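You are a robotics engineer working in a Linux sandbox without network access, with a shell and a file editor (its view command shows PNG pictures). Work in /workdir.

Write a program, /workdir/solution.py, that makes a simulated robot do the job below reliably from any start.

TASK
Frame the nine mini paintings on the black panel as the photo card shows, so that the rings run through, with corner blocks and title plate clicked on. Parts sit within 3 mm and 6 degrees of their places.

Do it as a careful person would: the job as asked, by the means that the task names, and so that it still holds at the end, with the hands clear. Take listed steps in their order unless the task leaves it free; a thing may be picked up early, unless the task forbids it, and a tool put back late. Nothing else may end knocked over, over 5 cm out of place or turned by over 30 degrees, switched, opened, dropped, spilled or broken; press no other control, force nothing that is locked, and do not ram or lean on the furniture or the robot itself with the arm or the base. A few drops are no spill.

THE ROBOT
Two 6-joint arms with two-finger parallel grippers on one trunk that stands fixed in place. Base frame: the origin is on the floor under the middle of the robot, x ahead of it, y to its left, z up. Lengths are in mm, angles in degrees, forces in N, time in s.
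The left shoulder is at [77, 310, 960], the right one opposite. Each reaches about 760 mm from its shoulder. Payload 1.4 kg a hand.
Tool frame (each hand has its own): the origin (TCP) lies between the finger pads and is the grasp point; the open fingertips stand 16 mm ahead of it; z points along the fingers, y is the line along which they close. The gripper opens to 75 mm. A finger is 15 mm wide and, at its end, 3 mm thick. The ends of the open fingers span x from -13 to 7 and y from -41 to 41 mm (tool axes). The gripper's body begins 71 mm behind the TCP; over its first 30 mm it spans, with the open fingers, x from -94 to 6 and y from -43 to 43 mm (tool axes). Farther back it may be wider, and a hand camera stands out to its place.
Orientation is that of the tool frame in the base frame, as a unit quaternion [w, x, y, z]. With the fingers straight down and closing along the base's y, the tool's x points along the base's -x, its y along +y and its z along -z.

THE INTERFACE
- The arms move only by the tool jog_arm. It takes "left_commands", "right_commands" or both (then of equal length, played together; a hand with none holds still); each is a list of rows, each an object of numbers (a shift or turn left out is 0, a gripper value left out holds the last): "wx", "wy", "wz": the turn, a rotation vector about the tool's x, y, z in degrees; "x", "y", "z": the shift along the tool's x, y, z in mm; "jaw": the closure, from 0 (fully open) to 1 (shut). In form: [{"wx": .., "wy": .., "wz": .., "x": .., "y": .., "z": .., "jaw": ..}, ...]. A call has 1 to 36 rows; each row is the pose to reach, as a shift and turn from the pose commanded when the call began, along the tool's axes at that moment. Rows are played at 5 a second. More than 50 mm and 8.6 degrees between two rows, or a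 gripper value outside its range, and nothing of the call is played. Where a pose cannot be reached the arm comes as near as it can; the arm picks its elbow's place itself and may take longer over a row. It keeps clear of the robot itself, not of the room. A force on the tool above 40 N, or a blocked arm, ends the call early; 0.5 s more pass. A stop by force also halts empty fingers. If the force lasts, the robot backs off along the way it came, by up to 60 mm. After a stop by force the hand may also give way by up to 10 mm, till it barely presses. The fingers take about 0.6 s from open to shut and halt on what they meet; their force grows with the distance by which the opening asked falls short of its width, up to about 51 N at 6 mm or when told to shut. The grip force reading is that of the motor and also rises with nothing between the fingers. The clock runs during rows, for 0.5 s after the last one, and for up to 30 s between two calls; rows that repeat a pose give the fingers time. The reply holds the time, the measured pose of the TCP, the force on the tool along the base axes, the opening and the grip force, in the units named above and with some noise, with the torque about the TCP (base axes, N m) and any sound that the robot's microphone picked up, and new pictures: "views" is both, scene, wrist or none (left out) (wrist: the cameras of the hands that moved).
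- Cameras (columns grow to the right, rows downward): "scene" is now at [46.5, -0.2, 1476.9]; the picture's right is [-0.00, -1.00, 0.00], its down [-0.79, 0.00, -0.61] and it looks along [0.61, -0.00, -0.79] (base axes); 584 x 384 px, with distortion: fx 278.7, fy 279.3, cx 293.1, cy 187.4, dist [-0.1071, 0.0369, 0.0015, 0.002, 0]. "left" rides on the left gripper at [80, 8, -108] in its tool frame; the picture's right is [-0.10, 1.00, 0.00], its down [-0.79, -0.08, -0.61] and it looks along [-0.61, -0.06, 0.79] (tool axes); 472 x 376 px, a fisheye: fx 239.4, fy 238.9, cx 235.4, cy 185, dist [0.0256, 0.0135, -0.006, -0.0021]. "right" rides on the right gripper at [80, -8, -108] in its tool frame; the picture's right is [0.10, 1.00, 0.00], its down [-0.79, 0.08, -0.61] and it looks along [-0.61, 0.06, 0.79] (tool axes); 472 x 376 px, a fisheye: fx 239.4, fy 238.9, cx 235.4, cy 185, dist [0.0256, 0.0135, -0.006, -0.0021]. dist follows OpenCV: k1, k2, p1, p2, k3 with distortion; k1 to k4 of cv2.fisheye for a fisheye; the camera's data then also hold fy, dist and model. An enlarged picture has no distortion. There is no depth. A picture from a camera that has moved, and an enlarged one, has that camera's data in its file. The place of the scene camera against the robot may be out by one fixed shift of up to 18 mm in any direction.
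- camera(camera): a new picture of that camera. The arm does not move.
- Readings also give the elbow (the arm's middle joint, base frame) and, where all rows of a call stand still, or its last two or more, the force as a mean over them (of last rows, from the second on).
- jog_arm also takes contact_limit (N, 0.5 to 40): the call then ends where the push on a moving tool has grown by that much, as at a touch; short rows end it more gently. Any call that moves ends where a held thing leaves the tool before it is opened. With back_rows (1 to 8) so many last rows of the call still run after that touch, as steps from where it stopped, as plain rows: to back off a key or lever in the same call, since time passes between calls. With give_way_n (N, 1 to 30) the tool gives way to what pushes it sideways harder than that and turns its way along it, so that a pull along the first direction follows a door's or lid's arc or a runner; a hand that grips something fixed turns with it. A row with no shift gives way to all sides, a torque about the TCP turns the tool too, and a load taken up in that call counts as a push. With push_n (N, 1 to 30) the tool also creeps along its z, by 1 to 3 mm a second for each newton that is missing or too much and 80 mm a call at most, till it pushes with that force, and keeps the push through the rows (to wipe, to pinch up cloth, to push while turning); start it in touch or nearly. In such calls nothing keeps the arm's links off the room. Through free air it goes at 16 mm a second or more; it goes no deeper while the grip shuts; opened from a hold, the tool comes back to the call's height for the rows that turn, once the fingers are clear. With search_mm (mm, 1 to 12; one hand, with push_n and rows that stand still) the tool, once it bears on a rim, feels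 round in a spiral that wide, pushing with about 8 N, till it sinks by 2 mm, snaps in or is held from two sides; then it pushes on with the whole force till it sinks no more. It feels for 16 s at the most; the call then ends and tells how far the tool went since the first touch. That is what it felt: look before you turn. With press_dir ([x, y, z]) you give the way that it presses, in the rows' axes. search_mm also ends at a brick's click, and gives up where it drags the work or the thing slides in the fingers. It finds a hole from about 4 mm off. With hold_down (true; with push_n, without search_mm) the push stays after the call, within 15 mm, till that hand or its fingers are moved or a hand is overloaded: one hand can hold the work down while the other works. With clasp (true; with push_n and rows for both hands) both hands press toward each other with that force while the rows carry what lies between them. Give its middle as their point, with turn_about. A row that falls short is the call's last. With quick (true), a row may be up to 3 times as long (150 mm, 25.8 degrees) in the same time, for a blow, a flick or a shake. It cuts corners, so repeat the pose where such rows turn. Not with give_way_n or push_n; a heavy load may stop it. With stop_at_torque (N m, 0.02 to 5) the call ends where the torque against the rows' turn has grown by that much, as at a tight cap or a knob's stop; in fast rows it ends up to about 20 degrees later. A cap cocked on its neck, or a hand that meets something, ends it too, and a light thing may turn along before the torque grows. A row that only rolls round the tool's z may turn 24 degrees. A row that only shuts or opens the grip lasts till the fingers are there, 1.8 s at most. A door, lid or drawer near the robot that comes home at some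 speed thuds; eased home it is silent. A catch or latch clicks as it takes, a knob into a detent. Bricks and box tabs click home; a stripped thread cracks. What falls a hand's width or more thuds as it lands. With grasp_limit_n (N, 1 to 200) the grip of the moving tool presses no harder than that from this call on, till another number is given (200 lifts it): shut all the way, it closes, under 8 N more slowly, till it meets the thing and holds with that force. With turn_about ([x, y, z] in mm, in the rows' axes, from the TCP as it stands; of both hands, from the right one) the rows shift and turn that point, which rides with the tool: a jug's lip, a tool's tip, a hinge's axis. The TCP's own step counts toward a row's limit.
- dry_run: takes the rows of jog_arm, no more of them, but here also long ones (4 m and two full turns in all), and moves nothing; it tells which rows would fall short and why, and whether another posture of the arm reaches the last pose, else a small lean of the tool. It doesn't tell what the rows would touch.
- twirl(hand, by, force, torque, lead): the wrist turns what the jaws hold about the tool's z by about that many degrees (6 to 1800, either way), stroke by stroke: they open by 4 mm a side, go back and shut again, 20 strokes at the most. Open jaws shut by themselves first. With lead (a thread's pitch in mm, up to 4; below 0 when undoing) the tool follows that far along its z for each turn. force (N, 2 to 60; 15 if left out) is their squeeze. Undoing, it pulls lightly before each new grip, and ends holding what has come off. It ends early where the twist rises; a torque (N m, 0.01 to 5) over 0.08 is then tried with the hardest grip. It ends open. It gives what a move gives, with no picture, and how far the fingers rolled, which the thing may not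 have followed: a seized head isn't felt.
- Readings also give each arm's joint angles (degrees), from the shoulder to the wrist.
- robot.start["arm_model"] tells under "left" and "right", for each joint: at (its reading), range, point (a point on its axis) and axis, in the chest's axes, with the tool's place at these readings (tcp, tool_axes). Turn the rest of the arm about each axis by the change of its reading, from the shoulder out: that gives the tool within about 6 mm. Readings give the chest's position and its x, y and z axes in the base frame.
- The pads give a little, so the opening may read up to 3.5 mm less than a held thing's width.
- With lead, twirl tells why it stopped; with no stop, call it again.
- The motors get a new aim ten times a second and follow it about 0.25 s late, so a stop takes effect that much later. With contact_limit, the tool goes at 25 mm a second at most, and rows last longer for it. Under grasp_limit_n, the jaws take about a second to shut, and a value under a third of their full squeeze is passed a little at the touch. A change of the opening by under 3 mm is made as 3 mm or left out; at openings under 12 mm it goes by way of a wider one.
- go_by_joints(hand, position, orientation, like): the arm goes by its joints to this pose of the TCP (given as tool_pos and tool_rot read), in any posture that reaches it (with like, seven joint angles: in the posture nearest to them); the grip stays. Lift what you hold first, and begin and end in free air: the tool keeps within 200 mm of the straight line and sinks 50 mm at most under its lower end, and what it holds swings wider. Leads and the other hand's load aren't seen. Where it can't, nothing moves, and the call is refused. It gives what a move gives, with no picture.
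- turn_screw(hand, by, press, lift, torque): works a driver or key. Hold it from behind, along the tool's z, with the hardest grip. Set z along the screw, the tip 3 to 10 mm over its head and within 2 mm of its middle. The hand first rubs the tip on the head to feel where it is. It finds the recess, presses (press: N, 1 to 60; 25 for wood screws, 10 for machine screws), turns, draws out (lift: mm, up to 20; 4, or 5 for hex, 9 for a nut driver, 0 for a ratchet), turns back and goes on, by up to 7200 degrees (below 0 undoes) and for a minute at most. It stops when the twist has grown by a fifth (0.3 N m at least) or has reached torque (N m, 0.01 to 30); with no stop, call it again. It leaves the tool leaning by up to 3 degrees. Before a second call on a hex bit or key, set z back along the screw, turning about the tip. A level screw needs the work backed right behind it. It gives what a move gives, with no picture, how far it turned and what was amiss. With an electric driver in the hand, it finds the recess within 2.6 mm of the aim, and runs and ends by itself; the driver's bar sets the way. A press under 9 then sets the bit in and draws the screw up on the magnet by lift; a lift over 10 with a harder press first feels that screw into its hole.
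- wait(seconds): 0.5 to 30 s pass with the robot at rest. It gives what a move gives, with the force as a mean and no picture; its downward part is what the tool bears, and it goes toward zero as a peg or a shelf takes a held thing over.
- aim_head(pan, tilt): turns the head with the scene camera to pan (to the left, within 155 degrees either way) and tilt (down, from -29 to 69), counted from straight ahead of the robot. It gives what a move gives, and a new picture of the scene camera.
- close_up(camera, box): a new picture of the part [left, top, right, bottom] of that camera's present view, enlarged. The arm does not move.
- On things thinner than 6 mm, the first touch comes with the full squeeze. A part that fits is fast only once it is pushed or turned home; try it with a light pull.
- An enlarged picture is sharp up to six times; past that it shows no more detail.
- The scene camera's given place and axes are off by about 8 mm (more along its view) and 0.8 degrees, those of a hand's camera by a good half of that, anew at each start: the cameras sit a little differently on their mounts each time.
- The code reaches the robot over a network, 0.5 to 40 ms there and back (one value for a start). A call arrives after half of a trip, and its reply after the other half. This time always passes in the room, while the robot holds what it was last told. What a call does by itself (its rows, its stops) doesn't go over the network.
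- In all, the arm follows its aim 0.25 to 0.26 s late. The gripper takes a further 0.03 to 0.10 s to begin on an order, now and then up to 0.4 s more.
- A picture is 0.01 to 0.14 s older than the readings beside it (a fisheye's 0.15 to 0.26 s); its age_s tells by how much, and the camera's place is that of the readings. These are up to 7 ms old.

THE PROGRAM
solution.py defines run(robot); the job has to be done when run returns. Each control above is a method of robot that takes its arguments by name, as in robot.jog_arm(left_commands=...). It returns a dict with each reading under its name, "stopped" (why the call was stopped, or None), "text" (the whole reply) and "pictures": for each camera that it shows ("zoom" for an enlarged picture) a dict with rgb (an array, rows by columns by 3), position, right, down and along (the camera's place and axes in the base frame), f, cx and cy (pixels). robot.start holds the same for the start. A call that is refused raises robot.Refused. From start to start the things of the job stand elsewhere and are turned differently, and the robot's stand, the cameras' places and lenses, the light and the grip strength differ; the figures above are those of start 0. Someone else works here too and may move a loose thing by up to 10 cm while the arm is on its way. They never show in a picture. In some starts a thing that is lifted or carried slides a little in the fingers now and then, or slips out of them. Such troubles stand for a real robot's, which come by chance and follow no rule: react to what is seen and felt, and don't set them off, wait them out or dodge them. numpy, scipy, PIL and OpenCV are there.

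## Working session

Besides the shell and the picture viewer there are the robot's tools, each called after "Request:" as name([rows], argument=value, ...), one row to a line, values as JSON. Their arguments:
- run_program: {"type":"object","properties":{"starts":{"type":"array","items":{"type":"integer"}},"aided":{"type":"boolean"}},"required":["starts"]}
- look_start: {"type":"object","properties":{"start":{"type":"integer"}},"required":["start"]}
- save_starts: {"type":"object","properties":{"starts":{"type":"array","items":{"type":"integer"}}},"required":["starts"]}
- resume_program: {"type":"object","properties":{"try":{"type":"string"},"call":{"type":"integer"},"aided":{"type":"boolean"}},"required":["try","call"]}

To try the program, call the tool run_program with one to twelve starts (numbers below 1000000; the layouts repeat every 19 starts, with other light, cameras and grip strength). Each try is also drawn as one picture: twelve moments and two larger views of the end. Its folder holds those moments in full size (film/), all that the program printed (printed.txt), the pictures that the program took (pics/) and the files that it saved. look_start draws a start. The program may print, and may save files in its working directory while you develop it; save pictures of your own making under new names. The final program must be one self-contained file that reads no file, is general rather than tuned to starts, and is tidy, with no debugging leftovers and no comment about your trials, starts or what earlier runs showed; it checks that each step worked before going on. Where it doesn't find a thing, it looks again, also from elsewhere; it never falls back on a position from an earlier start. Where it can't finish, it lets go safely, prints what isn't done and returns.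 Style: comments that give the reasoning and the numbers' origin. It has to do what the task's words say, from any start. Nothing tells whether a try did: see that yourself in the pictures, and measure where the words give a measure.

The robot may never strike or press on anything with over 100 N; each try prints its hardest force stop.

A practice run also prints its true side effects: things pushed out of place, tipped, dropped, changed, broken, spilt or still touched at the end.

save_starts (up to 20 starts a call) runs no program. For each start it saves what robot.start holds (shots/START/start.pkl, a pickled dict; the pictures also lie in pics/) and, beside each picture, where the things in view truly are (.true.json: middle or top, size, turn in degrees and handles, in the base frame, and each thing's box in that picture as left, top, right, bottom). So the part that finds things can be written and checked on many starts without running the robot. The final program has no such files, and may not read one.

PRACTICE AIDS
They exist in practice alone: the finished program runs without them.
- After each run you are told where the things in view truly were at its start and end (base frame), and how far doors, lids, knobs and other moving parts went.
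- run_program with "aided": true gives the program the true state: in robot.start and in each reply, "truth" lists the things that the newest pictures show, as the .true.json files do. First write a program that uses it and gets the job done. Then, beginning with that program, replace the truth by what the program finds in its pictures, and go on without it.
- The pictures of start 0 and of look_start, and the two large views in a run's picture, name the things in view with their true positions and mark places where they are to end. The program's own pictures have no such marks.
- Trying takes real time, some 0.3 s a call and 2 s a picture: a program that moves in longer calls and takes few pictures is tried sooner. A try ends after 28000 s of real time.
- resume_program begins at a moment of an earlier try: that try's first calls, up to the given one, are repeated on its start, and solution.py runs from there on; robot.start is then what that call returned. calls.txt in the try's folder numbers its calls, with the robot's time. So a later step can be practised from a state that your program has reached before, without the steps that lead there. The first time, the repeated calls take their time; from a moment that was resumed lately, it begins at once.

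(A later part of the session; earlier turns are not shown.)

```bash
cd /workdir && cat src/50_plan.py src/70_job.py
```

```text
# ----------------------------------------------------------------------------
# Planning: which hand takes a part how, and where it has to be set down on
# the way. Costs are in rough units of risk; a fresh grip costs REGRIP.
# ----------------------------------------------------------------------------

REGRIP = 4.0
HOVER = 40.0            # a hand has to reach this far above each grip, too
LEANS = np.arange(-40, 56, 5)
CORNER_DROP = 4.0       # a corner block is let go this high, as the fingertips come down on the rails


class Grasp:
    """A tool pose in a thing's frame. A lean above zero lowers the camera."""

    def __init__(self, frame, width, lean, cost=0.0, fit_to_seat=True):
        self.frame, self.width, self.lean, self.cost, self.fit_to_seat = frame, width, lean, cost, fit_to_seat


def pinch(height, depth, floor, lean):
    """The tool with its tips `depth` past a point on the z axis, but no lower than `floor`."""
    sin, cos = abs(math.sin(math.radians(lean))), math.cos(math.radians(lean))
    half = (FINGER_FRONT - FINGER[-1][1]) / 2
    if cos > 0.3:
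        depth = min(depth, (height - floor - half * sin) / cos)
    return shift(z=height) @ turn(y=180 - lean) @ shift(half - FINGER_FRONT, 0, depth - FINGER_TIP)


def all_grasps():
    """Grips across the middle for exact work, and off the middle for things at the end of the reach."""
    grasps = {kind: [] for kind in KINDS}
    for lean in LEANS:
        for yaw, (offset, floor, cost) in itertools.product((0, 90, 180, 270), ((0, 4, 0), (0, 9, 2), (-16, 4, 2))):
            frame = turn(z=yaw) @ shift(offset) @ pinch(9.5, 7, floor, lean)
            grasps[PAINTING].append(Grasp(frame, 50, lean, cost, offset == 0))
        for yaw, offset in itertools.product((0, 180), (0, -26, 26)):
            frame = turn(z=yaw) @ shift(offset) @ pinch(7.5, 5, 2.5, lean)
            grasps[PLATE].append(Grasp(frame, 22, lean, abs(offset) / 12, offset == 0))
        # 25 mm off the middle of a rail, its near end comes into the camera's view.
        for yaw, offset in itertools.product((0, 180), (-80, -55, -25, 15, 55, 80)):
            frame = turn(z=yaw) @ shift(offset) @ pinch(19, 6, 10, lean)
            cost = abs(offset + 25) / 50 + (offset / 60) ** 2
            grasps[RAIL].append(Grasp(frame, 20, lean, cost))
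            if abs(lean) <= 30 and lean % 10 == 0:  # for a rail on its side, or upside down
                along = turn(z=yaw) @ shift(offset)
                sideways = shift(z=13) @ turn(x=-90) @ along @ pinch(6, 4, 0.5, lean)
                grasps[RAIL] += [Grasp(sideways, 26, lean, cost, False),
                                 Grasp(turn(x=180) @ along @ pinch(-4, 5, -10, lean), 20, lean, cost, False)]
    for lean, yaw in itertools.product(range(-175, 181, 5), (0, 90, 180, 270)):
        if lean % 10 == 0 or abs(lean) < 60:
            grasps[CORNER].append(Grasp(turn(z=yaw) @ pinch(30.75, 9, 0, lean), 34, lean, 0, False))
        if -15 <= lean <= 35:  # the camera sees the stem, and the tips stay high enough over the rails
            grasps[CORNER].append(Grasp(turn(z=yaw) @ pinch(30.75, 9, 22.5, lean), 34, lean, 0.1))
        if 30 <= lean < 60:
            grasps[CORNER].append(Grasp(turn(z=yaw) @ shift(-10) @ pinch(30.75, 9, 0, lean), 34, lean, 1.5, False))
    return grasps


GRASPS = all_grasps()


@functools.lru_cache(maxsize=None)
def hand_points(opening):
    """The fingers' ends, whose place is well known, and the rest of the hand."""
    points = gripper_points(opening)
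    return points[points[:, 2] > -30], points[points[:, 2] <= -30]


def clear_of(terrain, tools, opening, margin):
    """Whether the hand can come down to these poses. Its body needs more room than its tips."""
    tips, body = (transform(tools, points) for points in hand_points(round(opening)))
    return (terrain.gap(tips, margin) > 0) & (terrain.gap(body, 3 + 3 * margin) > 4 * margin)


def crowding(terrain, tools, width):
    """Nothing where 8 mm are free beside each finger, too much where there are not even 3."""
    return np.where(clear_of(terrain, tools, width + 6, 1), 1.2 * ~clear_of(terrain, tools, width + 16, 3), np.inf)


def angles_to(tools, other):
    return np.degrees(np.arccos(np.clip(((tools[..., :3, :3] * other[:3, :3]).sum(axis=(-1, -2)) - 1) / 2, -1, 1)))


def strain(arm, tools):
    """The cost of these poses for an arm: near its limits it cannot correct its aim."""
    read = shift(*-arm.errors[10:13]) @ tools
    room = np.minimum(Posture(arm.base, read).room, Posture(arm.base, shift(z=HOVER) @ read).room + 2)
    lean = np.degrees(np.arccos(np.clip(-tools[..., 2, 2], -1, 1)))
    costs = np.where(room < 3, np.inf, np.maximum(14 - room, 0) ** 2 / 40 + (lean / 30) ** 2)
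    for failure in arm.failures:  # what has failed is not the first choice again
        near = np.linalg.norm(tools[..., :2, 3] - failure[:2, 3], axis=-1) < 25
        costs = costs + near * (0.7 + 1.5 * (angles_to(tools, failure) < 15))
    return costs


def grasp_costs(arms, terrain, frame, grasps):
    """The cost of each grasp on a thing at this pose, one row for each arm."""
    tools = frame @ np.array([grasp.frame for grasp in grasps])
    costs = np.array([strain(arm, tools) for arm in arms])
    widths = np.array([grasp.width for grasp in grasps])
    for width in set(widths):
        some = np.flatnonzero((widths == width) & (costs < np.inf).any(axis=0))
        costs[:, some] += crowding(terrain, tools[some], width)
    return costs


class Step:
    """One pick and put, or one nudge. The goal is given in the panel's frame if it is a seat."""

    def __init__(self, cost, part, arm=None, grasp=None, goal=None, seat=None, rest=None, push=None):
        self.cost, self.part, self.arm, self.grasp = cost, part, arm, grasp
        self.goal, self.seat, self.rest, self.push = goal, seat, rest, push


class Spots:
    """Level places with room around them, and the ways to set one part down there."""

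    def __init__(self, arms, bench, part, kept_free):
        kind, self.arms, self.grasps = part.kind, arms, GRASPS[part.kind]
        self.terrain, taken = bench.terrain(part), Terrain(bench.things(part) + kept_free, bench.level)
        places = table_grid(0, 35).reshape(-1, 3)
        places = places[bench.within(places, 45) & (places[:, 0] < 640)]
        self.held, self.rest, risks = [], [], []
        for (held, rest), yaw in itertools.product(kind.drops, range(0, 360, 30)):
            room = 0 if np.allclose(held, rest) else 2.5  # for the finger under a part that is to tip over
            held, rest = (self.grounded(kind, turn(z=yaw) @ frame) for frame in (held, rest))
            points = places[:, None] + transform(held, kind.skin[::3])
            level = taken.at(points, -6).min(axis=1)
            fine = ((taken.at(points, 9).max(axis=1) < level + 0.5) & (level < bench.level + BOARD_THICKNESS + 0.5)
                    & bench.within(points, 12).all(axis=1))
            for (x, y, _), z in zip(places[fine], level[fine]):
                self.held.append(shift(x, y, z + room) @ held)
                self.rest.append(shift(x, y, z) @ rest)
                # Tipping over is less sure than setting down, and by the edge a slip ends on the floor.
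                risks.append(REGRIP * (2 if room else 1) + max(110 - bench.from_edge(self.rest[-1][:3, 3]), 0) / 30)
        self.risks = np.float32(risks)
        self.put, self.take = (self.rough_costs(frames) for frames in (self.held, self.rest))
        self.checked = set()

    @staticmethod
    def grounded(kind, frame):
        frame = frame @ shift(*-kind.middle)
        return shift(z=-transform(frame, kind.skin)[:, 2].min()) @ frame

    def rough_costs(self, frames):
        """Costs by place, arm and grasp, with only the table top in the way."""
        grips = np.array([grasp.frame for grasp in self.grasps])
        bodies = np.array([transform(grasp.frame, hand_points(grasp.width + 6)[1]) for grasp in self.grasps])
        costs = np.full((len(frames), len(self.arms), len(grips)), np.inf, np.float32)
        for tilt, indices in itertools.groupby(range(len(frames)), lambda index: tuple(frames[index][2, :3].round(3))):
            some, able = np.array(list(indices)), np.flatnonzero((bodies @ tilt).min(axis=1) > -20)
            for chunk in np.array_split(some, 1 + len(some) // 400):
                tools = np.array([frames[index] for index in chunk])[:, None] @ grips[able]
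                for row, arm in enumerate(self.arms):
                    costs[chunk[:, None], row, able] = strain(arm, tools)
        return costs

    def check(self, index):
        """Puts the true costs of a place in for its rough ones. Tells whether that was done before."""
        if index in self.checked:
            return True
        self.checked.add(index)
        self.put[index], self.take[index] = (grasp_costs(self.arms, self.terrain, frames[index], self.grasps)
                                             for frames in (self.held, self.rest))
        return False

    def route(self, first, last, stops):
        """The cheapest way with this many stops: its cost, and its first arm, grasp and place.

        `first` and `last` hold the costs of taking the part and of seating it, by arm and
        grasp. Without `last` the way ends at its last stop.
        """
        own = np.array([grasp.cost for grasp in self.grasps], np.float32)
        while self.held:
            ahead, choices = last, []
            for _ in range(stops):
                takes = self.take + own + (0 if ahead is None else np.float32(ahead))
                takes = takes.reshape(len(takes), -1)
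                onward = self.put + (takes.min(axis=1) + self.risks)[:, None, None]
                ahead = onward.min(axis=0)
                choices.append((onward.argmin(axis=0), takes.argmin(axis=1)))
            total = first + ahead
            grip, places = total.argmin(), []
            if total.min() == np.inf:
                break
            for place_for, grip_for in reversed(choices):
                places.append(place_for.flat[grip])
                grip = grip_for[places[-1]]
            if all([self.check(place) for place in places]):
                return (total.min(), *np.unravel_index(total.argmin(), total.shape), places[0])
        return np.inf, 0, 0, None


class Nudge:
    """A stroke of the shut fingers that moves a part along the table. With a pivot it swings the part."""

    PRESS = 10.0    # sent this much too low, the leaning hand presses with about 3 N

    def __init__(self, tools, way, press, pivot, cost):
        self.tools, self.way, self.press, self.pivot, self.cost = np.array(tools), way, press, pivot, cost
        self.lever = None if pivot is None else np.cross(self.tools[0, :3] @ (0, 0, FINGER_TIP, 1) - pivot, way)[2]
        self.longest = 120 if pivot is None else int(min(120, 0.8 * abs(self.lever)))

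    def motion(self, distance):
        if self.pivot is None:
            return shift(*self.way * distance)
        return turn_about((0, 0, math.degrees(distance / self.lever)), self.pivot)


def nudges(part, bearing, terrain):
    """The strokes for fingers that lean along this bearing.

    Rolled a quarter turn, the camera is clear of the table at any lean, and the hand
    reaches 60 mm farther than it can grip. It draws a part by pressing on its far top
    edge, which also keeps it from toppling, or a flat one by pressing on its top. A long
    part is swung by drawing or pushing one of its ends.
    """
    ahead, aside, _ = rotation((0, 0, bearing)).T
    points, middle = transform(part.pose, part.kind.skin), part.middle()
    across = (points - middle) @ aside
    lengthy = part.kind in (RAIL, PLATE) and np.ptp(across) > 0.8 * part.kind.size[0]
    for share in (0, -0.42, 0.42, -0.25, 0.25) if lengthy else [0]:
        line = share * np.ptp(across)
        under = points[np.abs(across - line) < 8]
        under = under + np.outer(line - (under - middle) @ aside, aside)
        near = under[(under @ ahead).argmin()]
        pivot = points[(across * share).argmin()] if share else None
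        hooks, tops, pokes = [], [], []
        for lean, roll in itertools.product(range(20, 66, 5), (-90, 90)):
            axes = turn(z=bearing) @ turn(y=180 - lean)

            def placed(point, thickness, back):
                return shift(*point) @ axes @ shift(-thickness, 0, back - FINGER_TIP) @ turn(z=roll)

            # A finger is 2.9 mm thick at its tip and tapers by 9 degrees, so 4.2 mm at 8 mm behind it.
            if lean >= 40:
                hooks.append(placed(under[(under @ (axes @ turn(y=-9))[:3, 0]).argmin()], 4.2, 8))
                tops.append(placed((*(near + 14 * ahead)[:2], under[:, 2].max()), 2.9, 0))
            pokes.append(placed((*(near - 10 * ahead)[:2], terrain.at(near) + 2.5), 2.9, 0))
        if abs(share) != 0.25:
            yield Nudge(hooks, -ahead, Nudge.PRESS, pivot, 0)
        if part.kind is PAINTING:
            yield Nudge(tops, -ahead, Nudge.PRESS, pivot, 2)
        if part.kind is not CORNER:
            yield Nudge(pokes, ahead, 0, pivot, 1)


class Planner:
    """The next step for the bench as it stands."""

    def __init__(self, bench, arms, sweep=None):
        self.bench, self.arms, self.kept_free = bench, arms, [(sweep, np.eye(4))] if sweep else []
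        self.seatings = {}
        # Seats are judged with the frame finished, so that the order of the work blocks none.
        beside = [(part.shape, part.pose) for part in bench.lying() if not bench.on_panel(part)]
        seated = [(kind.shape, bench.panel @ seat) for kind in KINDS for seat in kind.seats]
        self.finished = Terrain(bench.fixtures() + beside + seated, bench.level)

    def takings(self, part):
        """The costs of taking a part, by arm and grasp. One that is held has only the grip that it has."""
        grasps = GRASPS[part.kind]
        if part.grip:
            return np.array([[0 if (arm, grasp) == part.grip else np.inf for grasp in grasps] for arm in self.arms])
        return grasp_costs(self.arms, self.bench.terrain(part), part.pose, grasps) + [grasp.cost for grasp in grasps]

    def seating(self, kind, seat):
        """The ways in which a part fits this seat: (costs by arm and grasp, seat, pose)."""
        if (kind, seat) not in self.seatings:
            grasps, lift = GRASPS[kind], shift(z=CORNER_DROP if kind is CORNER else 0)
            # The lower the camera, the flatter it sees the seat.
            extra = [(grasp.lean / (20 if grasp.lean > 0 else 35)) ** 2 if grasp.fit_to_seat and -25 <= grasp.lean <= 35
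                     else np.inf for grasp in grasps]
            frames = [kind.seats[seat] @ turn(z=yaw) for yaw in range(0, 360, kind.same)]
            self.seatings[kind, seat] = [
                (grasp_costs(self.arms, self.finished, lift @ self.bench.panel @ frame, grasps) + extra, seat, frame)
                for frame in frames]
        return self.seatings[kind, seat]

    def endings(self, part, seats):
        return [way for seat in seats for way in self.seating(part.kind, seat)]

    def direct(self, part, seats):
        """The best way to bring a part to one of these seats with one grip."""
        first, best = self.takings(part), Step(np.inf, part)
        for last, seat, frame in self.endings(part, seats):
            total = first + last
            if total.min() < best.cost:
                arm, grasp = np.unravel_index(total.argmin(), total.shape)
                best = Step(total.min(), part, self.arms[arm], GRASPS[part.kind][grasp], frame, seat)
        return best

    def staged(self, part, seats=()):
        """The first step of the best way by places on the table: to one of these seats, or only aside."""
        first, best, aside = self.takings(part), Step(np.inf, part), not seats
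        last = None if aside else np.min([costs for costs, _, _ in self.endings(part, seats)], axis=0)
        if first.min() < np.inf and (aside or last.min() < np.inf):
            spots = Spots(self.arms, self.bench, part, self.kept_free)
            for stops in (1,) if aside else (1, 2, 3):
                if first.min() + stops * REGRIP < best.cost:
                    cost, arm, grasp, place = spots.route(first, last, stops)
                    if cost < best.cost:
                        best = Step(cost, part, self.arms[arm], GRASPS[part.kind][grasp],
                                    spots.held[place], rest=spots.rest[place])
        return best

    def awkwardness(self, part, terrain, frame):
        """The cost of the best grip on a part at this pose. Where there is none, it grows with the reach that lacks."""
        grasps = GRASPS[part.kind]
        costs = grasp_costs(self.arms, terrain, frame, grasps) + [grasp.cost for grasp in grasps]
        tools = frame @ np.array([grasp.frame for grasp in grasps])
        room = max(Posture(arm.base, tools[tools[:, 2, 2] < -0.75]).room.max() for arm in self.arms)
        return min(costs.min(), 15 + max(3 - room, 0) / 2)

    def nudged(self, part):
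        """The best way to move a part along the table to where it can be gripped, or nearer to that."""
        terrain, points = self.bench.terrain(part), transform(part.pose, part.kind.skin)
        best, now = Step(np.inf, part), self.awkwardness(part, terrain, part.pose)
        ground = terrain.at(points).max() + 1
        for nudge in (nudge for bearing in range(-120, 121, 15) for nudge in nudges(part, bearing, terrain)):
            costs = np.array([strain(arm, nudge.tools) for arm in self.arms])
            for distance in range(0, nudge.longest + 1, 10):
                tools, motion = shift(*nudge.way * distance) @ nudge.tools, nudge.motion(distance)
                able = clear_of(terrain, tools, 0, 1) & np.isfinite([strain(arm, tools) for arm in self.arms])
                costs, moved = np.where(able, costs, np.inf), transform(motion, points)
                if (costs.min() >= best.cost or terrain.at(moved, min(distance // 10, 3)).max() > ground
                        or self.bench.from_edge(moved).min() < 20):
                    break
                then = self.awkwardness(part, terrain, motion @ part.pose)
                cost = costs.min() + nudge.cost + then + distance / 60
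                if then < now - 1 and cost < best.cost:
                    arm, index = np.unravel_index(costs.argmin(), costs.shape)
                    best = Step(cost, part, self.arms[arm], Grasp(inverse(part.pose) @ nudge.tools[index], 0, 0),
                                rest=motion @ part.pose, push=(nudge.way * distance, nudge.press))
        return best

    def next_step(self, parts, seats_for, aside=False, limit=np.inf):
        """The cheapest pick and put for one of these parts, or None. The easy ones go first and make room."""
        for step in sorted((self.direct(part, seats_for(part)) for part in parts), key=lambda step: step.cost):
            seats = seats_for(step.part)
            if step.cost > REGRIP + 1 and (seats or aside):
                step = min(step, self.staged(step.part, () if aside else seats), key=lambda step: step.cost)
            if step.cost < limit:
                return step
        return None

    def next_nudge(self, parts):
        step = min(map(self.nudged, parts), key=lambda step: step.cost, default=None)
        return step if step and step.cost < np.inf else None
# ----------------------------------------------------------------------------
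# The job.
# ----------------------------------------------------------------------------

class Job:
    MOST_STEPS = 75         # the 18 parts take up to 30; the rest is for what goes wrong
    MOST_SLIDES = 6
    PANS = (0, 20, -20)     # where the head looks while something is missing

    def __init__(self, robot):
        self.robot, self.head = robot, Head(robot)
        self.hands = [Hand(robot, name) for name in ('left', 'right')]
        self.arms = [hand.arm for hand in self.hands]
        self.bench, self.active, self.stale, self.slides = None, self.hands[0], False, 0

    def hand_of(self, arm):
        """That arm's hand, with the other out of its way."""
        self.park(arm)
        self.active = self.hands[self.arms.index(arm)]
        return self.active

    def park(self, but=None):
        for hand in self.hands:
            if hand.arm is not but and not hand.parked:
                self.active = hand
                hand.park()

    def put_away(self, hand):
        """Sets down what a hand still holds: it is not to be carried off the table."""
        hand.check_load()
        part = hand.arm.load
        if part:
            step = Planner(self.bench, self.arms, self.station()[1]).staged(part)
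            self.hand_of(hand.arm).set_down(*((step.goal, step.rest) if step.arm else (part.pose, part.pose)))

    def look_over(self, pan=0):
        self.put_away(self.active)
        self.park()
        self.bench.review(self.head.survey(self.bench.level, pan))
        self.stale = False

    def carry_out(self, step):
        hand, part = self.hand_of(step.arm), step.part
        if step.push:
            self.stale = True
            hand.nudge(part, step.grasp, step.rest, *step.push)
        elif hand.pick(part, step.grasp):
            if step.seat is None:
                hand.set_down(step.goal, step.rest)
                self.stale = apart(step.goal, step.rest)[1] > 1  # where it has tipped to is not sure
            else:
                hand.seat(step.seat, step.goal)

    def revisit(self, part):
        """Takes a hand to a seated part that is in doubt."""
        costs, _, frame = min(Planner(self.bench, self.arms).seating(part.kind, part.seat), key=lambda way: way[0].min())
        part.home = costs.min() == np.inf
        if not part.home:
            arm, index = np.unravel_index(costs.argmin(), costs.shape)
            hand, grasp = self.hand_of(self.arms[arm]), GRASPS[part.kind][index]
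            hand.travel(hand.above(self.bench.panel @ frame @ grasp.frame, 14, grasp.width + 15), grasp.width + 15)
            hand.confirm(part)

    def slide_panel(self, station):
        """By the pad nearest to a line through the panel's middle, so that it does not swing."""
        bench, terrain = self.bench, self.bench.terrain()
        way, best = unit((station - bench.panel)[:3, 3]), (np.inf,)
        self.slides, self.stale = self.slides + 1, True
        for cell, seat in enumerate(PAINTING.seats):
            if any(part.cell == cell and part.seat is not None for part in bench.parts):
                grasps = [grasp for grasp in GRASPS[PAINTING] if grasp.cost == 0]
            else:
                grasps = [Grasp(turn(z=yaw) @ pinch(-3, 4, -6.5, lean), 41.4, lean) for yaw in range(0, 360, 90)
                          for lean in LEANS]
            lever = transform(bench.panel, seat[:3, 3] + (0, 16, 0)) - bench.panel[:3, 3]
            costs = (grasp_costs(self.arms, terrain, bench.panel @ seat, grasps)
                     + [strain(arm, station @ seat @ np.array([grasp.frame for grasp in grasps])) for arm in self.arms]
                     + abs(np.cross(lever, way)[2]) / 15 - (lever @ way) / 100)
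            arm, index = np.unravel_index(costs.argmin(), costs.shape)
            best = min(best, (costs.min(), self.arms[arm], seat, grasps[index]), key=lambda item: item[0])
        if best[0] < np.inf:
            self.hand_of(best[1]).slide_panel(station, *best[2:])

    def station(self):
        return self.bench.station() if self.slides < self.MOST_SLIDES else (None, None)

    def advance(self):
        """Does the next thing that needs doing. Tells whether there was one."""
        bench = self.bench
        for hand in self.hands:
            if not hand.ready:
                self.hand_of(hand.arm).get_bearings()
                return True
        station, sweep = self.station()
        planner = Planner(bench, self.arms, sweep)

        def clearing(parts):
            return planner.next_step(parts, bench.open_seats, aside=True) or planner.next_nudge(parts)

        step = clearing(bench.strays())
        for part in bench.parts:
            if not step and part.seat is not None and not part.home:
                self.revisit(part)
                return True
        if sweep and not step:
            # Once the panel is drawn in, its near rim is by the table's edge, where a part that
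            # slips would fall to the floor. So that rim is filled first.
            step = planner.next_step(bench.loose(), bench.near_seats, limit=3 * REGRIP)
            in_the_way = [part for part in bench.loose() if not bench.on_panel(part)
                          and sweep.distance(transform(part.pose, part.kind.skin)).min() < 2]
            if not step and not in_the_way:
                self.slide_panel(station)
                return True
            step = step or clearing(in_the_way)
        wanted = [part for part in bench.loose() if bench.open_seats(part)]
        step = step or planner.next_step(wanted, bench.open_seats) or planner.next_nudge(wanted)
        if step:
            self.carry_out(step)
        return bool(step)

    def undone(self):
        notes = []
        for kind in KINDS:
            home = [part for part in self.bench.parts if part.kind is kind and part.home]
            if len(home) < len(kind.seats):
                notes.append(f'{len(kind.seats) - len(home)} x {kind.name} not in place')
            notes += [f'no click heard from a {part}' for part in home if kind.clicks and not part.clicked]
        return notes

    def work(self):
        """Works till a fresh look from the head shows nothing more to do."""
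        idle = 0
        for _ in range(self.MOST_STEPS):
            try:
                if self.stale or idle:
                    self.look_over(self.PANS[max(idle - 1, 0)])
                idle = 0 if self.advance() else idle + 1
            except (Trouble, self.robot.Refused) as trouble:
                print(f'Looking again: {trouble}')
                self.active.arm.note_failure()
                self.stale, idle = True, 0
            if idle > len(self.PANS) or (idle > 1 and not self.undone()):
                break

    def clear_hands(self):
        """Puts back what is still held, and parks."""
        for hand in self.hands:
            try:
                self.put_away(hand)
            except (Trouble, self.robot.Refused):
                hand.release()
            with contextlib.suppress(Trouble, self.robot.Refused):
                hand.park()

    def run(self):
        self.clear_hands()
        self.bench = self.head.first_look()
        if self.bench is None:
            print('Not done: the panel or the photo card is nowhere to be seen.')
            return
        for hand in self.hands:
            hand.bench = self.bench
        try:
            self.work()
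        finally:
            self.clear_hands()
        print('Not done: ' + '; '.join(self.undone()) if self.undone() else 'Done: all parts are in place.')


def run(robot):
    Job(robot).run()
```

```bash
cd /workdir && cat src/45_bench.py src/55_head.py
```

```text
# ----------------------------------------------------------------------------
# The table and what is on it, as the head's camera shows them.
# ----------------------------------------------------------------------------

def stitched(tiles):
    """One picture from enlarged parts of the same view."""
    f = float(np.median([tile['f'] for tile in tiles]))
    spans = [(np.array([(0, 0), tile['rgb'].shape[1::-1]]) - (tile['cx'], tile['cy'])) / tile['f'] for tile in tiles]
    low, high = np.min(spans, axis=0)[0], np.max(spans, axis=0)[1]
    flat = np.dstack(np.meshgrid(*(np.arange(a, b, 1 / f) for a, b in zip(low, high))))
    image, depth = np.zeros((*flat.shape[:2], 3), np.uint8), np.full(flat.shape[:2], -np.inf)
    for tile in tiles:
        pixels = np.float32(flat * tile['f'] + (tile['cx'], tile['cy']))
        inner = np.minimum(pixels, np.array(tile['rgb'].shape[1::-1]) - 1 - pixels).min(axis=2)
        part = cv2.remap(tile['rgb'], pixels, None, cv2.INTER_CUBIC, borderMode=cv2.BORDER_REPLICATE)
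        image[inner > depth], depth = part[inner > depth], np.maximum(depth, inner)
    return dict(tiles[0], rgb=image, f=f, fy=f, cx=-low[0] * f, cy=-low[1] * f)


def table_grid(level, step):
    """Level points over all that the arms can reach."""
    x, y = np.meshgrid(np.arange(120, 920, step), np.arange(-860, 860, step), indexing='ij')
    return np.dstack([x, y, np.full(x.shape, level)]).astype(float)


def patches(view, evidence, level, size, count, margin=0.0):
    """Level rectangles that hold more of the evidence than the bands beside them: (middle, yaw)."""
    step = float(np.clip(min(size) / 10, 2.5, 5))
    grid = table_grid(level, step)
    pixels = view.project(grid)
    top = sample(cv2.GaussianBlur(np.float32(evidence), (0, 0), 0.4 * step), pixels)[..., 0]
    rows, columns = (2 * round(side / step / 2) + 1 for side in size)
    down, across = (round((side / 2 + margin) / step + 2) for side in size)
    span = math.ceil(math.hypot(*top.shape))
    best, yaws = np.zeros(top.shape, np.float32), np.zeros(top.shape)
    for yaw in np.arange(0, 90 if size[0] == size[1] else 180, 3 if max(size) > 150 else 10):
        warp = cv2.getRotationMatrix2D((top.shape[1] / 2, top.shape[0] / 2), -float(yaw), 1)
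        warp[:, 2] += (span - np.array(top.shape[::-1])) / 2
        turned = cv2.warpAffine(top, warp, (span, span))
        ends, sides = cv2.blur(turned, (columns, 3)), cv2.blur(turned, (3, rows))
        beside = (np.maximum(np.roll(ends, down, 0), np.roll(ends, -down, 0)) * size[1]
                  + np.maximum(np.roll(sides, across, 1), np.roll(sides, -across, 1)) * size[0]) / sum(size)
        response = cv2.warpAffine(cv2.blur(turned, (columns, rows)) - 0.8 * beside, warp, top.shape[::-1],
                                  flags=cv2.WARP_INVERSE_MAP | cv2.INTER_LINEAR)
        yaws[response > best], best = yaw, np.maximum(best, response)
    best[~view.inside(pixels)] = 0
    found = []
    while len(found) < count and best.max() > 0.04:
        peak = np.unravel_index(best.argmax(), best.shape)
        found.append((grid[peak], yaws[peak]))
        local = (grid - grid[peak]) @ rotation((0, 0, yaws[peak]))
        best[(np.abs(local[..., :2]) < np.array(size) / 2 + min(size) / 3).all(axis=2)] = 0
    return found


class Survey:
    """A view of the whole table, with each pixel's evidence for each kind of thing.

    The limits lie between the tints of the materials: redness and yellowness are
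    about 0.2 and 0.4 for the boards, 0.3 and 0.55 for the rails, 0.3 and 0.2 for
    the corner blocks, and 0.2 and 0.85 for the brass.
    """

    def __init__(self, view, level):
        self.view = view
        smooth = cv2.GaussianBlur(view.image, (0, 0), 0.8)
        colours = sample(smooth, view.project(table_grid(level, 8)[25:85, 45:170])).reshape(-1, 3)
        red, yellow, light = tints(colours, 100)
        # The table's grey fills most of the view; the rest is warmer or darker.
        plain = (red + yellow < np.median(red + yellow)) & (light > np.percentile(light, 30))
        self.grey = np.median(colours[plain], axis=0)
        red, yellow, light = tints(smooth, self.grey)
        dark = ramp(light, -0.3, -0.6)
        paint = np.max([ramp(-red, 0.06, 0.2), ramp(-yellow, 0.06, 0.2), ramp(red, 0.5, 0.65) * (1 - dark),
                        ramp(yellow - 3 * red, 0.3, 0.6), ramp(red - 2 * yellow, 0.2, 0.35) * (1 - dark)], axis=0)
        self.dark = dark
        self.wood = ramp(red + yellow, 0.15, 0.4) * (1 - dark)
        self.evidence = {
            PAINTING: paint,
            PLATE: ramp(yellow - red, 0.3, 0.55) * ramp(red, -0.1, 0) * (1 - dark),
            CORNER: dark * ramp(red, 0.08, 0.18) * ramp(yellow - red, 0.2, 0.1),
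            RAIL: ramp(red + yellow, 0.1, 1.1) * ramp(yellow - red, -0.05, 0.1) * (1 - paint)}

    def share(self, kind, frame):
        """The mean evidence within a part's outline."""
        covered = self.view.outline(kind.shape, frame)
        return float(self.evidence[kind][covered].mean()) if covered.any() else 0.0

    def search(self, shape, frames, reach, count):
        """The best of these poses, each slid over the level by up to `reach` (x, y) to meet edges."""
        found = []
        for frame in frames:
            edges = Edges(self.view, shape, frame, (), spacing=4.0)
            if len(edges.points) < 8:
                continue
            some = slice(None, None, 1 + len(edges.points) // 90)
            ticks = [np.arange(-r, r + 1, 2.0) for r in reach]
            yaw = heading(frame[:3, 0])
            moves = np.array(list(itertools.product(*ticks, [0]))) @ rotation((0, 0, yaw)).T
            pixels = self.view.project(edges.points[some] + moves[:, None])
            scores = edge_scores(self.view, pixels, edges.normals[some], edges.weights[some], 1.2)
            found.append((scores.max(), shift(*moves[scores.argmax()]) @ frame))
        return [frame for _, frame in sorted(found, key=lambda item: -item[0])[:count]]


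def levelled(frame):
    return pose(rotation(turn_onto(frame[:3, 2], Z_AXIS)) @ frame[:3, :3], frame[:3, 3])


def find_panel(survey, shape, level, doubt):
    """The panel's fit, when its face is within `doubt` of that level."""
    eye, fits = survey.view.camera[:3, 3], []
    tilt = 2.0 if doubt else 0.2
    for middle, yaw in patches(survey.view, survey.dark, level, (256, 288), 3):
        places = [middle + (middle - eye) * rise / (middle[2] - eye[2]) for rise in np.arange(-doubt, doubt + 1, 15)]
        frames = [shift(*place) @ turn(z=yaw + extra) @ shift(y=16) for place in places for extra in range(0, 360, 90)]
        fits += [refine(shape, frame, [survey.view], [20, 20, 1 + doubt, tilt, tilt, 5])
                 for frame in survey.search(shape, frames, (30, 30), 3)]
        if max((fit.support for fit in fits), default=0) > 0.7:
            break
    return max(fits, key=lambda fit: fit.support, default=Fit(None))


def find_edge(survey, level, panel):
    """The table's near edge, as a frame whose x points onto the table."""
    best = (-1, None)
    for yaw in np.arange(-12, 12.1, 0.5):
        frame = shift(*panel[:2, 3], level) @ turn(z=yaw)
        x, y = np.meshgrid(np.arange(-120, -480, -1.0), np.arange(-400, 401, 10.0), indexing='ij')
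        points = transform(frame, np.dstack([x, y, 0 * x]))
        light = np.log(sample(survey.view.image, survey.view.project(points))[..., 2] + 10)
        # In blue the grey top is much lighter than its wooden rim and the floor.
        drop = np.percentile(light[:-3] - light[3:], 30, axis=1)
        if drop.max() > best[0]:
            best = (drop.max(), frame @ shift(x[np.argmax(drop > 0.7 * drop.max()), 0]))
    return best[1]


class Terrain:
    """A map, in cells of 1 mm, of how high the things stand. Each solid counts as flat-topped."""

    CORNER, SIZE = np.array([60, -900]), (960, 1800)

    def __init__(self, things, level):
        self.maps = {0: np.full(self.SIZE, level, np.float32)}
        hulls = [transform(frame, solid.hull()) for shape, frame in things for solid in shape.solids]
        for hull in sorted(hulls, key=lambda points: points[:, 2].max()):
            outline = cv2.convexHull(np.int32(np.round((hull[:, :2] - self.CORNER)[:, ::-1] * 8)))
            cv2.fillConvexPoly(self.maps[0], outline, float(hull[:, 2].max()), shift=3)

    def at(self, points, margin=0):
        """The greatest height within `margin` of each point; below zero, the least."""
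        if margin not in self.maps:
            size = 2 * abs(margin) + 1
            kernel = cv2.getStructuringElement(cv2.MORPH_ELLIPSE if size < 12 else cv2.MORPH_RECT, (size, size))
            self.maps[margin] = (cv2.dilate if margin > 0 else cv2.erode)(self.maps[0], kernel)
        cells = np.clip(np.round(points[..., :2] - self.CORNER).astype(int), 0, np.array(self.SIZE) - 1)
        return self.maps[margin][cells[..., 0], cells[..., 1]]

    def gap(self, points, margin=0):
        """How far the lowest of the points is above the things."""
        return (points[..., 2] - self.at(points, margin)).min(axis=-1)

    def rest(self, kind, frame, margin=0):
        """The pose in which a part comes to lie here: its middle as low as can be."""
        for _ in range(3):
            points, middle = transform(frame, kind.skin), transform(frame, kind.middle)
            heights = self.at(points, margin)
            if np.ptp(heights) < 0.5:
                break
            arms = np.column_stack([np.ones(len(points)), points[:, :2] - middle[:2]])
            rise, along_x, along_y = linprog([1, 0, 0], -arms, points[:, 2] - heights,
                                             bounds=[(None, None), *[(-0.2, 0.2)] * 2]).x
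            frame = shift(z=rise) @ turn_about(np.degrees([along_y, -along_x, 0]), middle) @ frame
        return shift(z=-self.gap(transform(frame, kind.skin), margin)) @ frame


class Bench:
    """The table, the things that stay on it, and the parts."""

    OVERHANG = 25   # of the panel over the table's edge: no more than its rim, which is 17 to the pegs

    def __init__(self, survey, panel, card):
        self.panel, self.card, self.grey = panel, card, survey.grey
        self.level = panel[2, 3] - PANEL_THICKNESS
        self.edge = find_edge(survey, self.level, panel)
        self.stand = card.obstacle(self.level)
        self.boards, self.parts = [], []
        self.misses = []    # kinds and places for which a hand has looked in vain
        self.find_boards(survey)
        sides = np.vstack([transform(frame, shape.corners) for shape, frame in self.fixtures()])[:, 1]
        self.span = [sides.min(), sides.max()]

    def find_boards(self, survey):
        fits = []
        for middle, yaw in patches(survey.view, survey.wood * self.on_table(survey), self.level + 9, (260, 300), 4):
            frames = [shift(*middle[:2], self.level) @ turn(z=yaw + extra) for extra in (-3, 0, 3)]
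            fits += [refine(BOARD, frame, [survey.view], [10, 10, 1, 0.1, 0.1, 5])
                     for frame in survey.search(BOARD, frames, (24, 24), 1)]
        self.boards = [shift(*fit.pose[:2, 3], self.level) @ turn(z=heading(fit.pose[:3, 0]))
                       for fit in sorted(fits, key=lambda fit: -fit.support)[:2] if fit.support > 0.45]

    def on_table(self, survey):
        """The pixels in which a part may show: not the floor, and not the card."""
        view = survey.view
        floor = Shape(block(600, 3000, 0, 1, (-302, 0)))
        return ~view.outline(floor, self.edge) & ~view.outline(*self.stand)

    def fixtures(self):
        return [(PANEL, self.panel), self.stand] + [(BOARD, frame) for frame in self.boards]

    def things(self, *left_out):
        return self.fixtures() + [(part.shape, part.pose) for part in self.lying() if part not in left_out]

    def terrain(self, *left_out):
        return Terrain(self.things(*left_out), self.level)

    def from_edge(self, points):
        return (points - self.edge[:3, 3]) @ self.edge[:3, 0]

    def within(self, points, margin):
        """Which points are sure to be on the table: its sides lie beyond all that has been seen on it."""
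        return (self.from_edge(points) > margin) & (points[..., 1] > self.span[0]) & (points[..., 1] < self.span[1])

    def on_panel(self, part):
        return PANEL.solids[0].distance(transform(inverse(self.panel), part.middle()[None]) * (1, 1, 0))[0] < 1

    def lying(self):
        return [part for part in self.parts if not part.grip]

    def loose(self):
        return [part for part in self.lying() if part.seat is None]

    def strays(self):
        return [part for part in self.loose() if self.on_panel(part)]

    def open_seats(self, part):
        """The seats that a part may take now. A corner block's cap covers the ends of two rails."""
        def taken(kind):
            return {other.seat for other in self.parts if other.kind is kind}

        def covered(seat):
            points = transform(self.panel @ part.kind.seats[seat], part.kind.skin)
            return any(other.shape.distance(transform(inverse(other.pose), points)).min() < 12
                       for other in self.strays() if other is not part)

        seats = [part.cell] if part.kind is PAINTING else range(len(part.kind.seats))
        return [seat for seat in seats if seat not in taken(part.kind) and not covered(seat)
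                and (part.kind is not CORNER or {seat, (seat - 1) % 4} <= taken(RAIL))]

    def near_seats(self, part):
        """The open seats on the robot's half of the panel's rim."""
        return [seat for seat in self.open_seats(part) if part.kind is not PAINTING
                and (self.panel[:3, :3] @ part.kind.seats[seat][:3, 3]) @ self.edge[:3, 0] < 50]

    def claim_seat(self, part):
        """Takes a part that is found on a seat as seated. A hand has yet to look at it."""
        for seat, yaw in itertools.product(self.open_seats(part), range(0, 360, part.kind.same)):
            frame = self.panel @ part.kind.seats[seat] @ turn(z=yaw)
            distance, angle = apart(frame, part.pose)
            if distance < 4 and angle < 6:
                part.seat, part.pose = seat, frame

    def assembly(self, *left_out):
        """The panel with what sits on it. The parts have some play, so their edges count less."""
        solids = [solid.moved(part.kind.seats[part.seat], 0.4) for part in self.parts
                  if part.seat is not None and part not in left_out for solid in part.shape.solids]
        return Shape(*PANEL.solids, *solids)

    def move_panel(self, frame):
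        for part in self.lying():
            if self.on_panel(part):
                part.pose = frame @ inverse(self.panel) @ part.pose
        self.panel = frame

    def station(self):
        """Where the panel is to lie for the work, and the room that it sweeps on the way there.

        The hands reach all seats upright once the middle pad is 410 mm ahead of the
        robot. For that its rim may jut over the table's edge.
        """
        corners = transform(self.panel, PANEL.solids[0].hull()[:4])
        inward, sideways, _ = self.edge[:3, :3].T
        pull = min(self.from_edge(corners).min() + self.OVERHANG, self.panel[0, 3] - 410)
        ground = Terrain([(BOARD, frame) for frame in self.boards], self.level)
        rim = transform(self.panel, Shape(PANEL.solids[0]).skin(10))
        while pull > 20:
            for aside in sorted(range(-40, 41, 5), key=abs):
                move = aside * sideways - pull * inward
                if ground.at(rim + move, 8).max() < self.level + 1:
                    outline = cv2.convexHull(np.float32(np.vstack([corners, corners + move])[:, :2]))[:, 0]
                    rings = [np.column_stack([outline, np.full(len(outline), self.level + z)]) for z in (0, 40)]
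                    return shift(*move) @ self.panel, Shape(Solid(rings, rounding=5))
            pull -= 10
        return None, None

    @staticmethod
    def lyings_near(survey, ground, kind, middle, yaw):
        """Poses of a part in a patch, for each way in which it can lie there."""
        eye, frames = survey.view.camera[:3, 3], []
        for lying in kind.lyings:
            if kind is RAIL:
                yaws = yaw + np.array([-1.5, 0, 1.5])
            elif kind is PLATE:
                yaws = yaw + np.arange(-10, 11, 5)
            else:
                yaws = np.arange(0, 90 if abs(lying[2, 2]) > 0.9 else 360, 10)
            for extra in yaws:
                frame = turn(z=extra) @ lying @ shift(*-kind.middle)
                height = ground.at(middle) - transform(frame, kind.skin)[:, 2].min()
                place = eye + (middle - eye) * (height - eye[2]) / (middle[2] - eye[2])
                frames.append(shift(*place) @ frame)
        return frames

    def fit_part(self, survey, ground, kind, frames):
        """The best fit of a part from these rough poses, and a score for it."""
        reach = {RAIL: (36, 14), PAINTING: (20, 20)}.get(kind, (10, 10))
        fits, tried, others = [], [], self.things()
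        for frame in survey.search(kind.shape, frames, reach, 4):
            sight = unit(transform(frame, kind.middle) - survey.view.camera[:3, 3])
            for margin in (-4, 4):
                guess = ground.rest(kind, frame, margin)
                rise = (transform(guess, kind.middle) - transform(frame, kind.middle))[2]
                guess = shift(*sight[:2] * rise / sight[2]) @ guess
                if any(d < 1.5 and a < 2 for d, a in (apart(guess, other) for other in tried)):
                    continue
                tried.append(guess)
                tilt = 0.4 if apart(guess, frame)[1] < 0.5 else 3.0
                fit = refine(kind.shape, guess, [survey.view], [5, 5, tilt, tilt, tilt, 8], others,
                             reaches=(5, 3, 3), pivot=transform(guess, kind.middle))
                fits.append((self.score(survey, kind, fit) * self.credit(kind, fit.pose), fit))
        return max(fits, key=lambda item: item[0], default=(0, None))

    def score(self, survey, kind, fit):
        if kind is PAINTING:
            return fit.support * ramp(self.card.likeness(survey.view, fit.pose, survey.grey).max(), 0.5, 0.9)
        return fit.support * ramp(survey.share(kind, fit.pose), 0.1, 0.45)

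    def credit(self, kind, frame):
        return 0.7 ** sum(other is kind and length(place - transform(frame, kind.middle)) < 20 for other, place in self.misses)

    def find_parts(self, survey):
        """Looks for the parts that are missing from the list."""
        known = len(self.parts)
        for kind in KINDS:
            missing = len(kind.seats) - sum(part.kind is kind for part in self.parts)
            if not missing:
                continue
            free = self.on_table(survey)
            for part in self.lying():
                free &= ~survey.view.outline(part.shape, part.pose)
            size, margin = {RAIL: ((195, 24), 6), CORNER: ((38, 38), 8), PLATE: ((80, 22), 2)}.get(kind, ((54, 54), 2))
            level, ground = self.level + 5 + kind.middle[2], self.terrain()
            found = [self.fit_part(survey, ground, kind, self.lyings_near(survey, ground, kind, middle, yaw))
                     for middle, yaw in patches(survey.view, survey.evidence[kind] * free, level, size, missing + 4, margin)]
            for score, fit in sorted(found, key=lambda item: -item[0]):
                if missing and score > 0.3:
                    part = Part(kind, fit.pose)
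                    if all(other.shape.distance(transform(inverse(other.pose), part.middle()[None]))[0] > 6
                           for other in self.lying()):
                        self.parts.append(part)
                        self.span = [min(self.span[0], fit.pose[1, 3]), max(self.span[1], fit.pose[1, 3])]
                        missing -= 1
        self.name_paintings(survey)
        for part in reversed(self.parts[known:]):  # the rails, found last, claim their seats before the blocks
            if part.kind is not PAINTING:
                self.identify(survey.view, part)
            self.claim_seat(part)

    def review(self, survey):
        """Follows the panel, keeps the parts that are still where they were, and looks for the others."""
        assembly = self.assembly()
        fits = [refine(assembly, frame, [survey.view], [10, 10, 0.5, 0.1, 0.1, 3])
                for frame in survey.search(assembly, [self.panel @ turn(z=yaw) for yaw in (-4, -2, 0, 2, 4)], (16, 16), 2)]
        fit = max(fits, key=lambda fit: fit.support, default=Fit(None))
        if fit.support < 0.55:
            fit = find_panel(survey, assembly, self.panel[2, 3], 0)
        if fit.support > 0.45:
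            self.move_panel(shift(*fit.pose[:2, 3], self.panel[2, 3]) @ turn(z=heading(fit.pose[:3, 0])))
        for part in self.lying():
            if not survey.view.inside(survey.view.project(part.middle()), 20):
                continue
            fit = refine(part.shape, part.pose, [survey.view], [4, 4, 0.5, 0.5, 0.5, 5], self.things(part), (5, 3, 3))
            if part.seat is not None:
                part.home &= part.looks > 2 or self.seems_home(survey, part, fit)
            elif self.score(survey, part.kind, fit) * self.credit(part.kind, fit.pose) > 0.55:
                part.pose = fit.pose
            else:
                self.parts.remove(part)
        self.find_parts(survey)

    def seems_home(self, survey, part, fit):
        """Whether a seated part looks right from the head, to which a raised part seems shifted."""
        if part.kind is PAINTING:
            likeness = self.card.likeness(survey.view, part.pose, survey.grey)
            if likeness[part.cell, 0] < likeness.max() - 0.02:
                return False
        distance, angle = apart(fit.pose, part.pose)
        return self.score(survey, part.kind, fit) > 0.3 and distance < 2.5 and angle < 4

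    def name_paintings(self, survey):
        """Gives each new painting its cell of the card, and turns its frame the way the card has it."""
        new = [part for part in self.parts if part.kind is PAINTING and part.cell is None]
        cells = sorted(set(range(len(CELLS))) - {part.cell for part in self.parts})
        if new:
            likeness = np.array([self.card.likeness(survey.view, part.pose, survey.grey)[cells] for part in new])
            for index, choice in zip(*linear_sum_assignment(likeness.max(axis=2), maximize=True)):
                new[index].cell = cells[choice]
                new[index].pose = new[index].pose @ turn(z=90 * likeness[index, choice].argmax())

    def identify(self, view, part):
        """Turns a part's pose to suit its picture, title or holes. Tells whether it was right before."""
        before, cell = part.pose, part.cell
        if part.kind is PAINTING:
            # Glare on the varnish lowers every likeness, so only a clear difference counts.
            likeness = self.card.likeness(view, before, (150, 150, 150))
            if likeness.max() > max(0.85, likeness[cell].max() + 0.08):
                part.cell = int(likeness.max(axis=1).argmax())
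                self.parts = [other for other in self.parts if other is part or other.cell != part.cell]
            if likeness[part.cell].max() > max(0.8, likeness[part.cell, 0] + 0.05):
                part.pose = before @ turn(z=90 * likeness[part.cell].argmax())
        elif part.kind is PLATE:
            if self.card.title_match(view, before @ turn(z=180)) > self.card.title_match(view, before) + 0.1:
                part.pose = before @ turn(z=180)
        elif part.kind is RAIL:
            flipped = before @ shift(z=RAIL.size[2]) @ turn(y=180)
            if self.holes_show(view, part, flipped) > self.holes_show(view, part, before):
                part.pose = flipped
        return part.pose is before and part.cell == cell

    def holes_show(self, view, rail, frame):
        """Above zero if the rail's holes are seen where this pose has them, below if not; zero if out of sight."""
        if frame[:3, 2] @ unit(frame[:3, 3] - view.camera[:3, 3]) < 0.25:
            return 0.0
        fit = refine(HOLES, frame, [view], [2, 2, 2, 0.5, 0.5, 0.5], self.things(rail), reaches=(5, 3))
        return fit.support - 0.4 if fit.count else 0.0
# ----------------------------------------------------------------------------
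# The head. All places are kept in the frame of its camera, levelled on the panel.
# ----------------------------------------------------------------------------

class Head:
    TILT = 54           # the table's whole depth is then in view, and so is the card
    TABLE_LEVEL = 750   # a first guess at the panel's face, good to 45 mm

    def __init__(self, robot):
        self.robot, self.pan, self.correction = robot, None, np.eye(4)

    def aim(self, pan):
        if pan != self.pan:
            self.pan, self.picture = pan, self.robot.aim_head(pan=pan, tilt=self.TILT)['pictures']['scene']

    def view(self, picture):
        return View(picture, given_pose(picture) @ self.correction)

    def enlarged(self, points, border=0):
        view = self.view(self.picture)
        box = box_around(view.project(points), border, view, least=40)
        return self.robot.close_up(camera='scene', box=box)['pictures']['zoom']

    def survey(self, level, pan=0):
        """The table in six enlarged tiles, which show three times as much detail as the plain picture."""
        self.aim(pan)
        camera = self.view(self.picture).camera
        tiles = [self.enlarged(transform(camera, 500 * (rectangle(0.72, 0.46, 1, (x, y)))))
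                 for y in (-0.1, 0.32) for x in (-0.66, 0, 0.66)]
        return Survey(self.view(stitched(tiles)), level)

    def read_card(self):
        """The card, found in the plain picture and read from an enlarged one; or None."""
        picture = self.robot.camera(camera='scene')['pictures']['scene']
        lens = np.array([[picture['f'], 0, picture['cx']], [0, picture['f'], picture['cy']], [0, 0, 1]])
        straight = cv2.undistort(picture['rgb'], lens, np.array(picture['dist']))
        rough = Card.find(self.view(dict(picture, rgb=straight, model=None)))
        return rough and (Card.find(self.view(self.enlarged(transform(rough.frame, Card.DRAWING), 10))) or rough)

    def first_look(self):
        """The bench with its parts. If the panel or the card is not seen ahead, the head turns."""
        for pan in (0, 20, -20):
            survey = self.survey(self.TABLE_LEVEL, pan)
            fit = find_panel(survey, PANEL, self.TABLE_LEVEL, 45)
            if fit.support < 0.5:
                continue
            camera = survey.view.camera
            righting = turn_about(turn_onto(fit.pose[:3, 2], Z_AXIS), camera[:3, 3])
            self.correction = self.correction @ inverse(camera) @ righting @ camera
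            survey.view.camera = righting @ camera
            card = self.read_card()
            if card:
                bench = Bench(survey, righting @ fit.pose, card)
                bench.find_parts(survey)
                return bench
        return None
```

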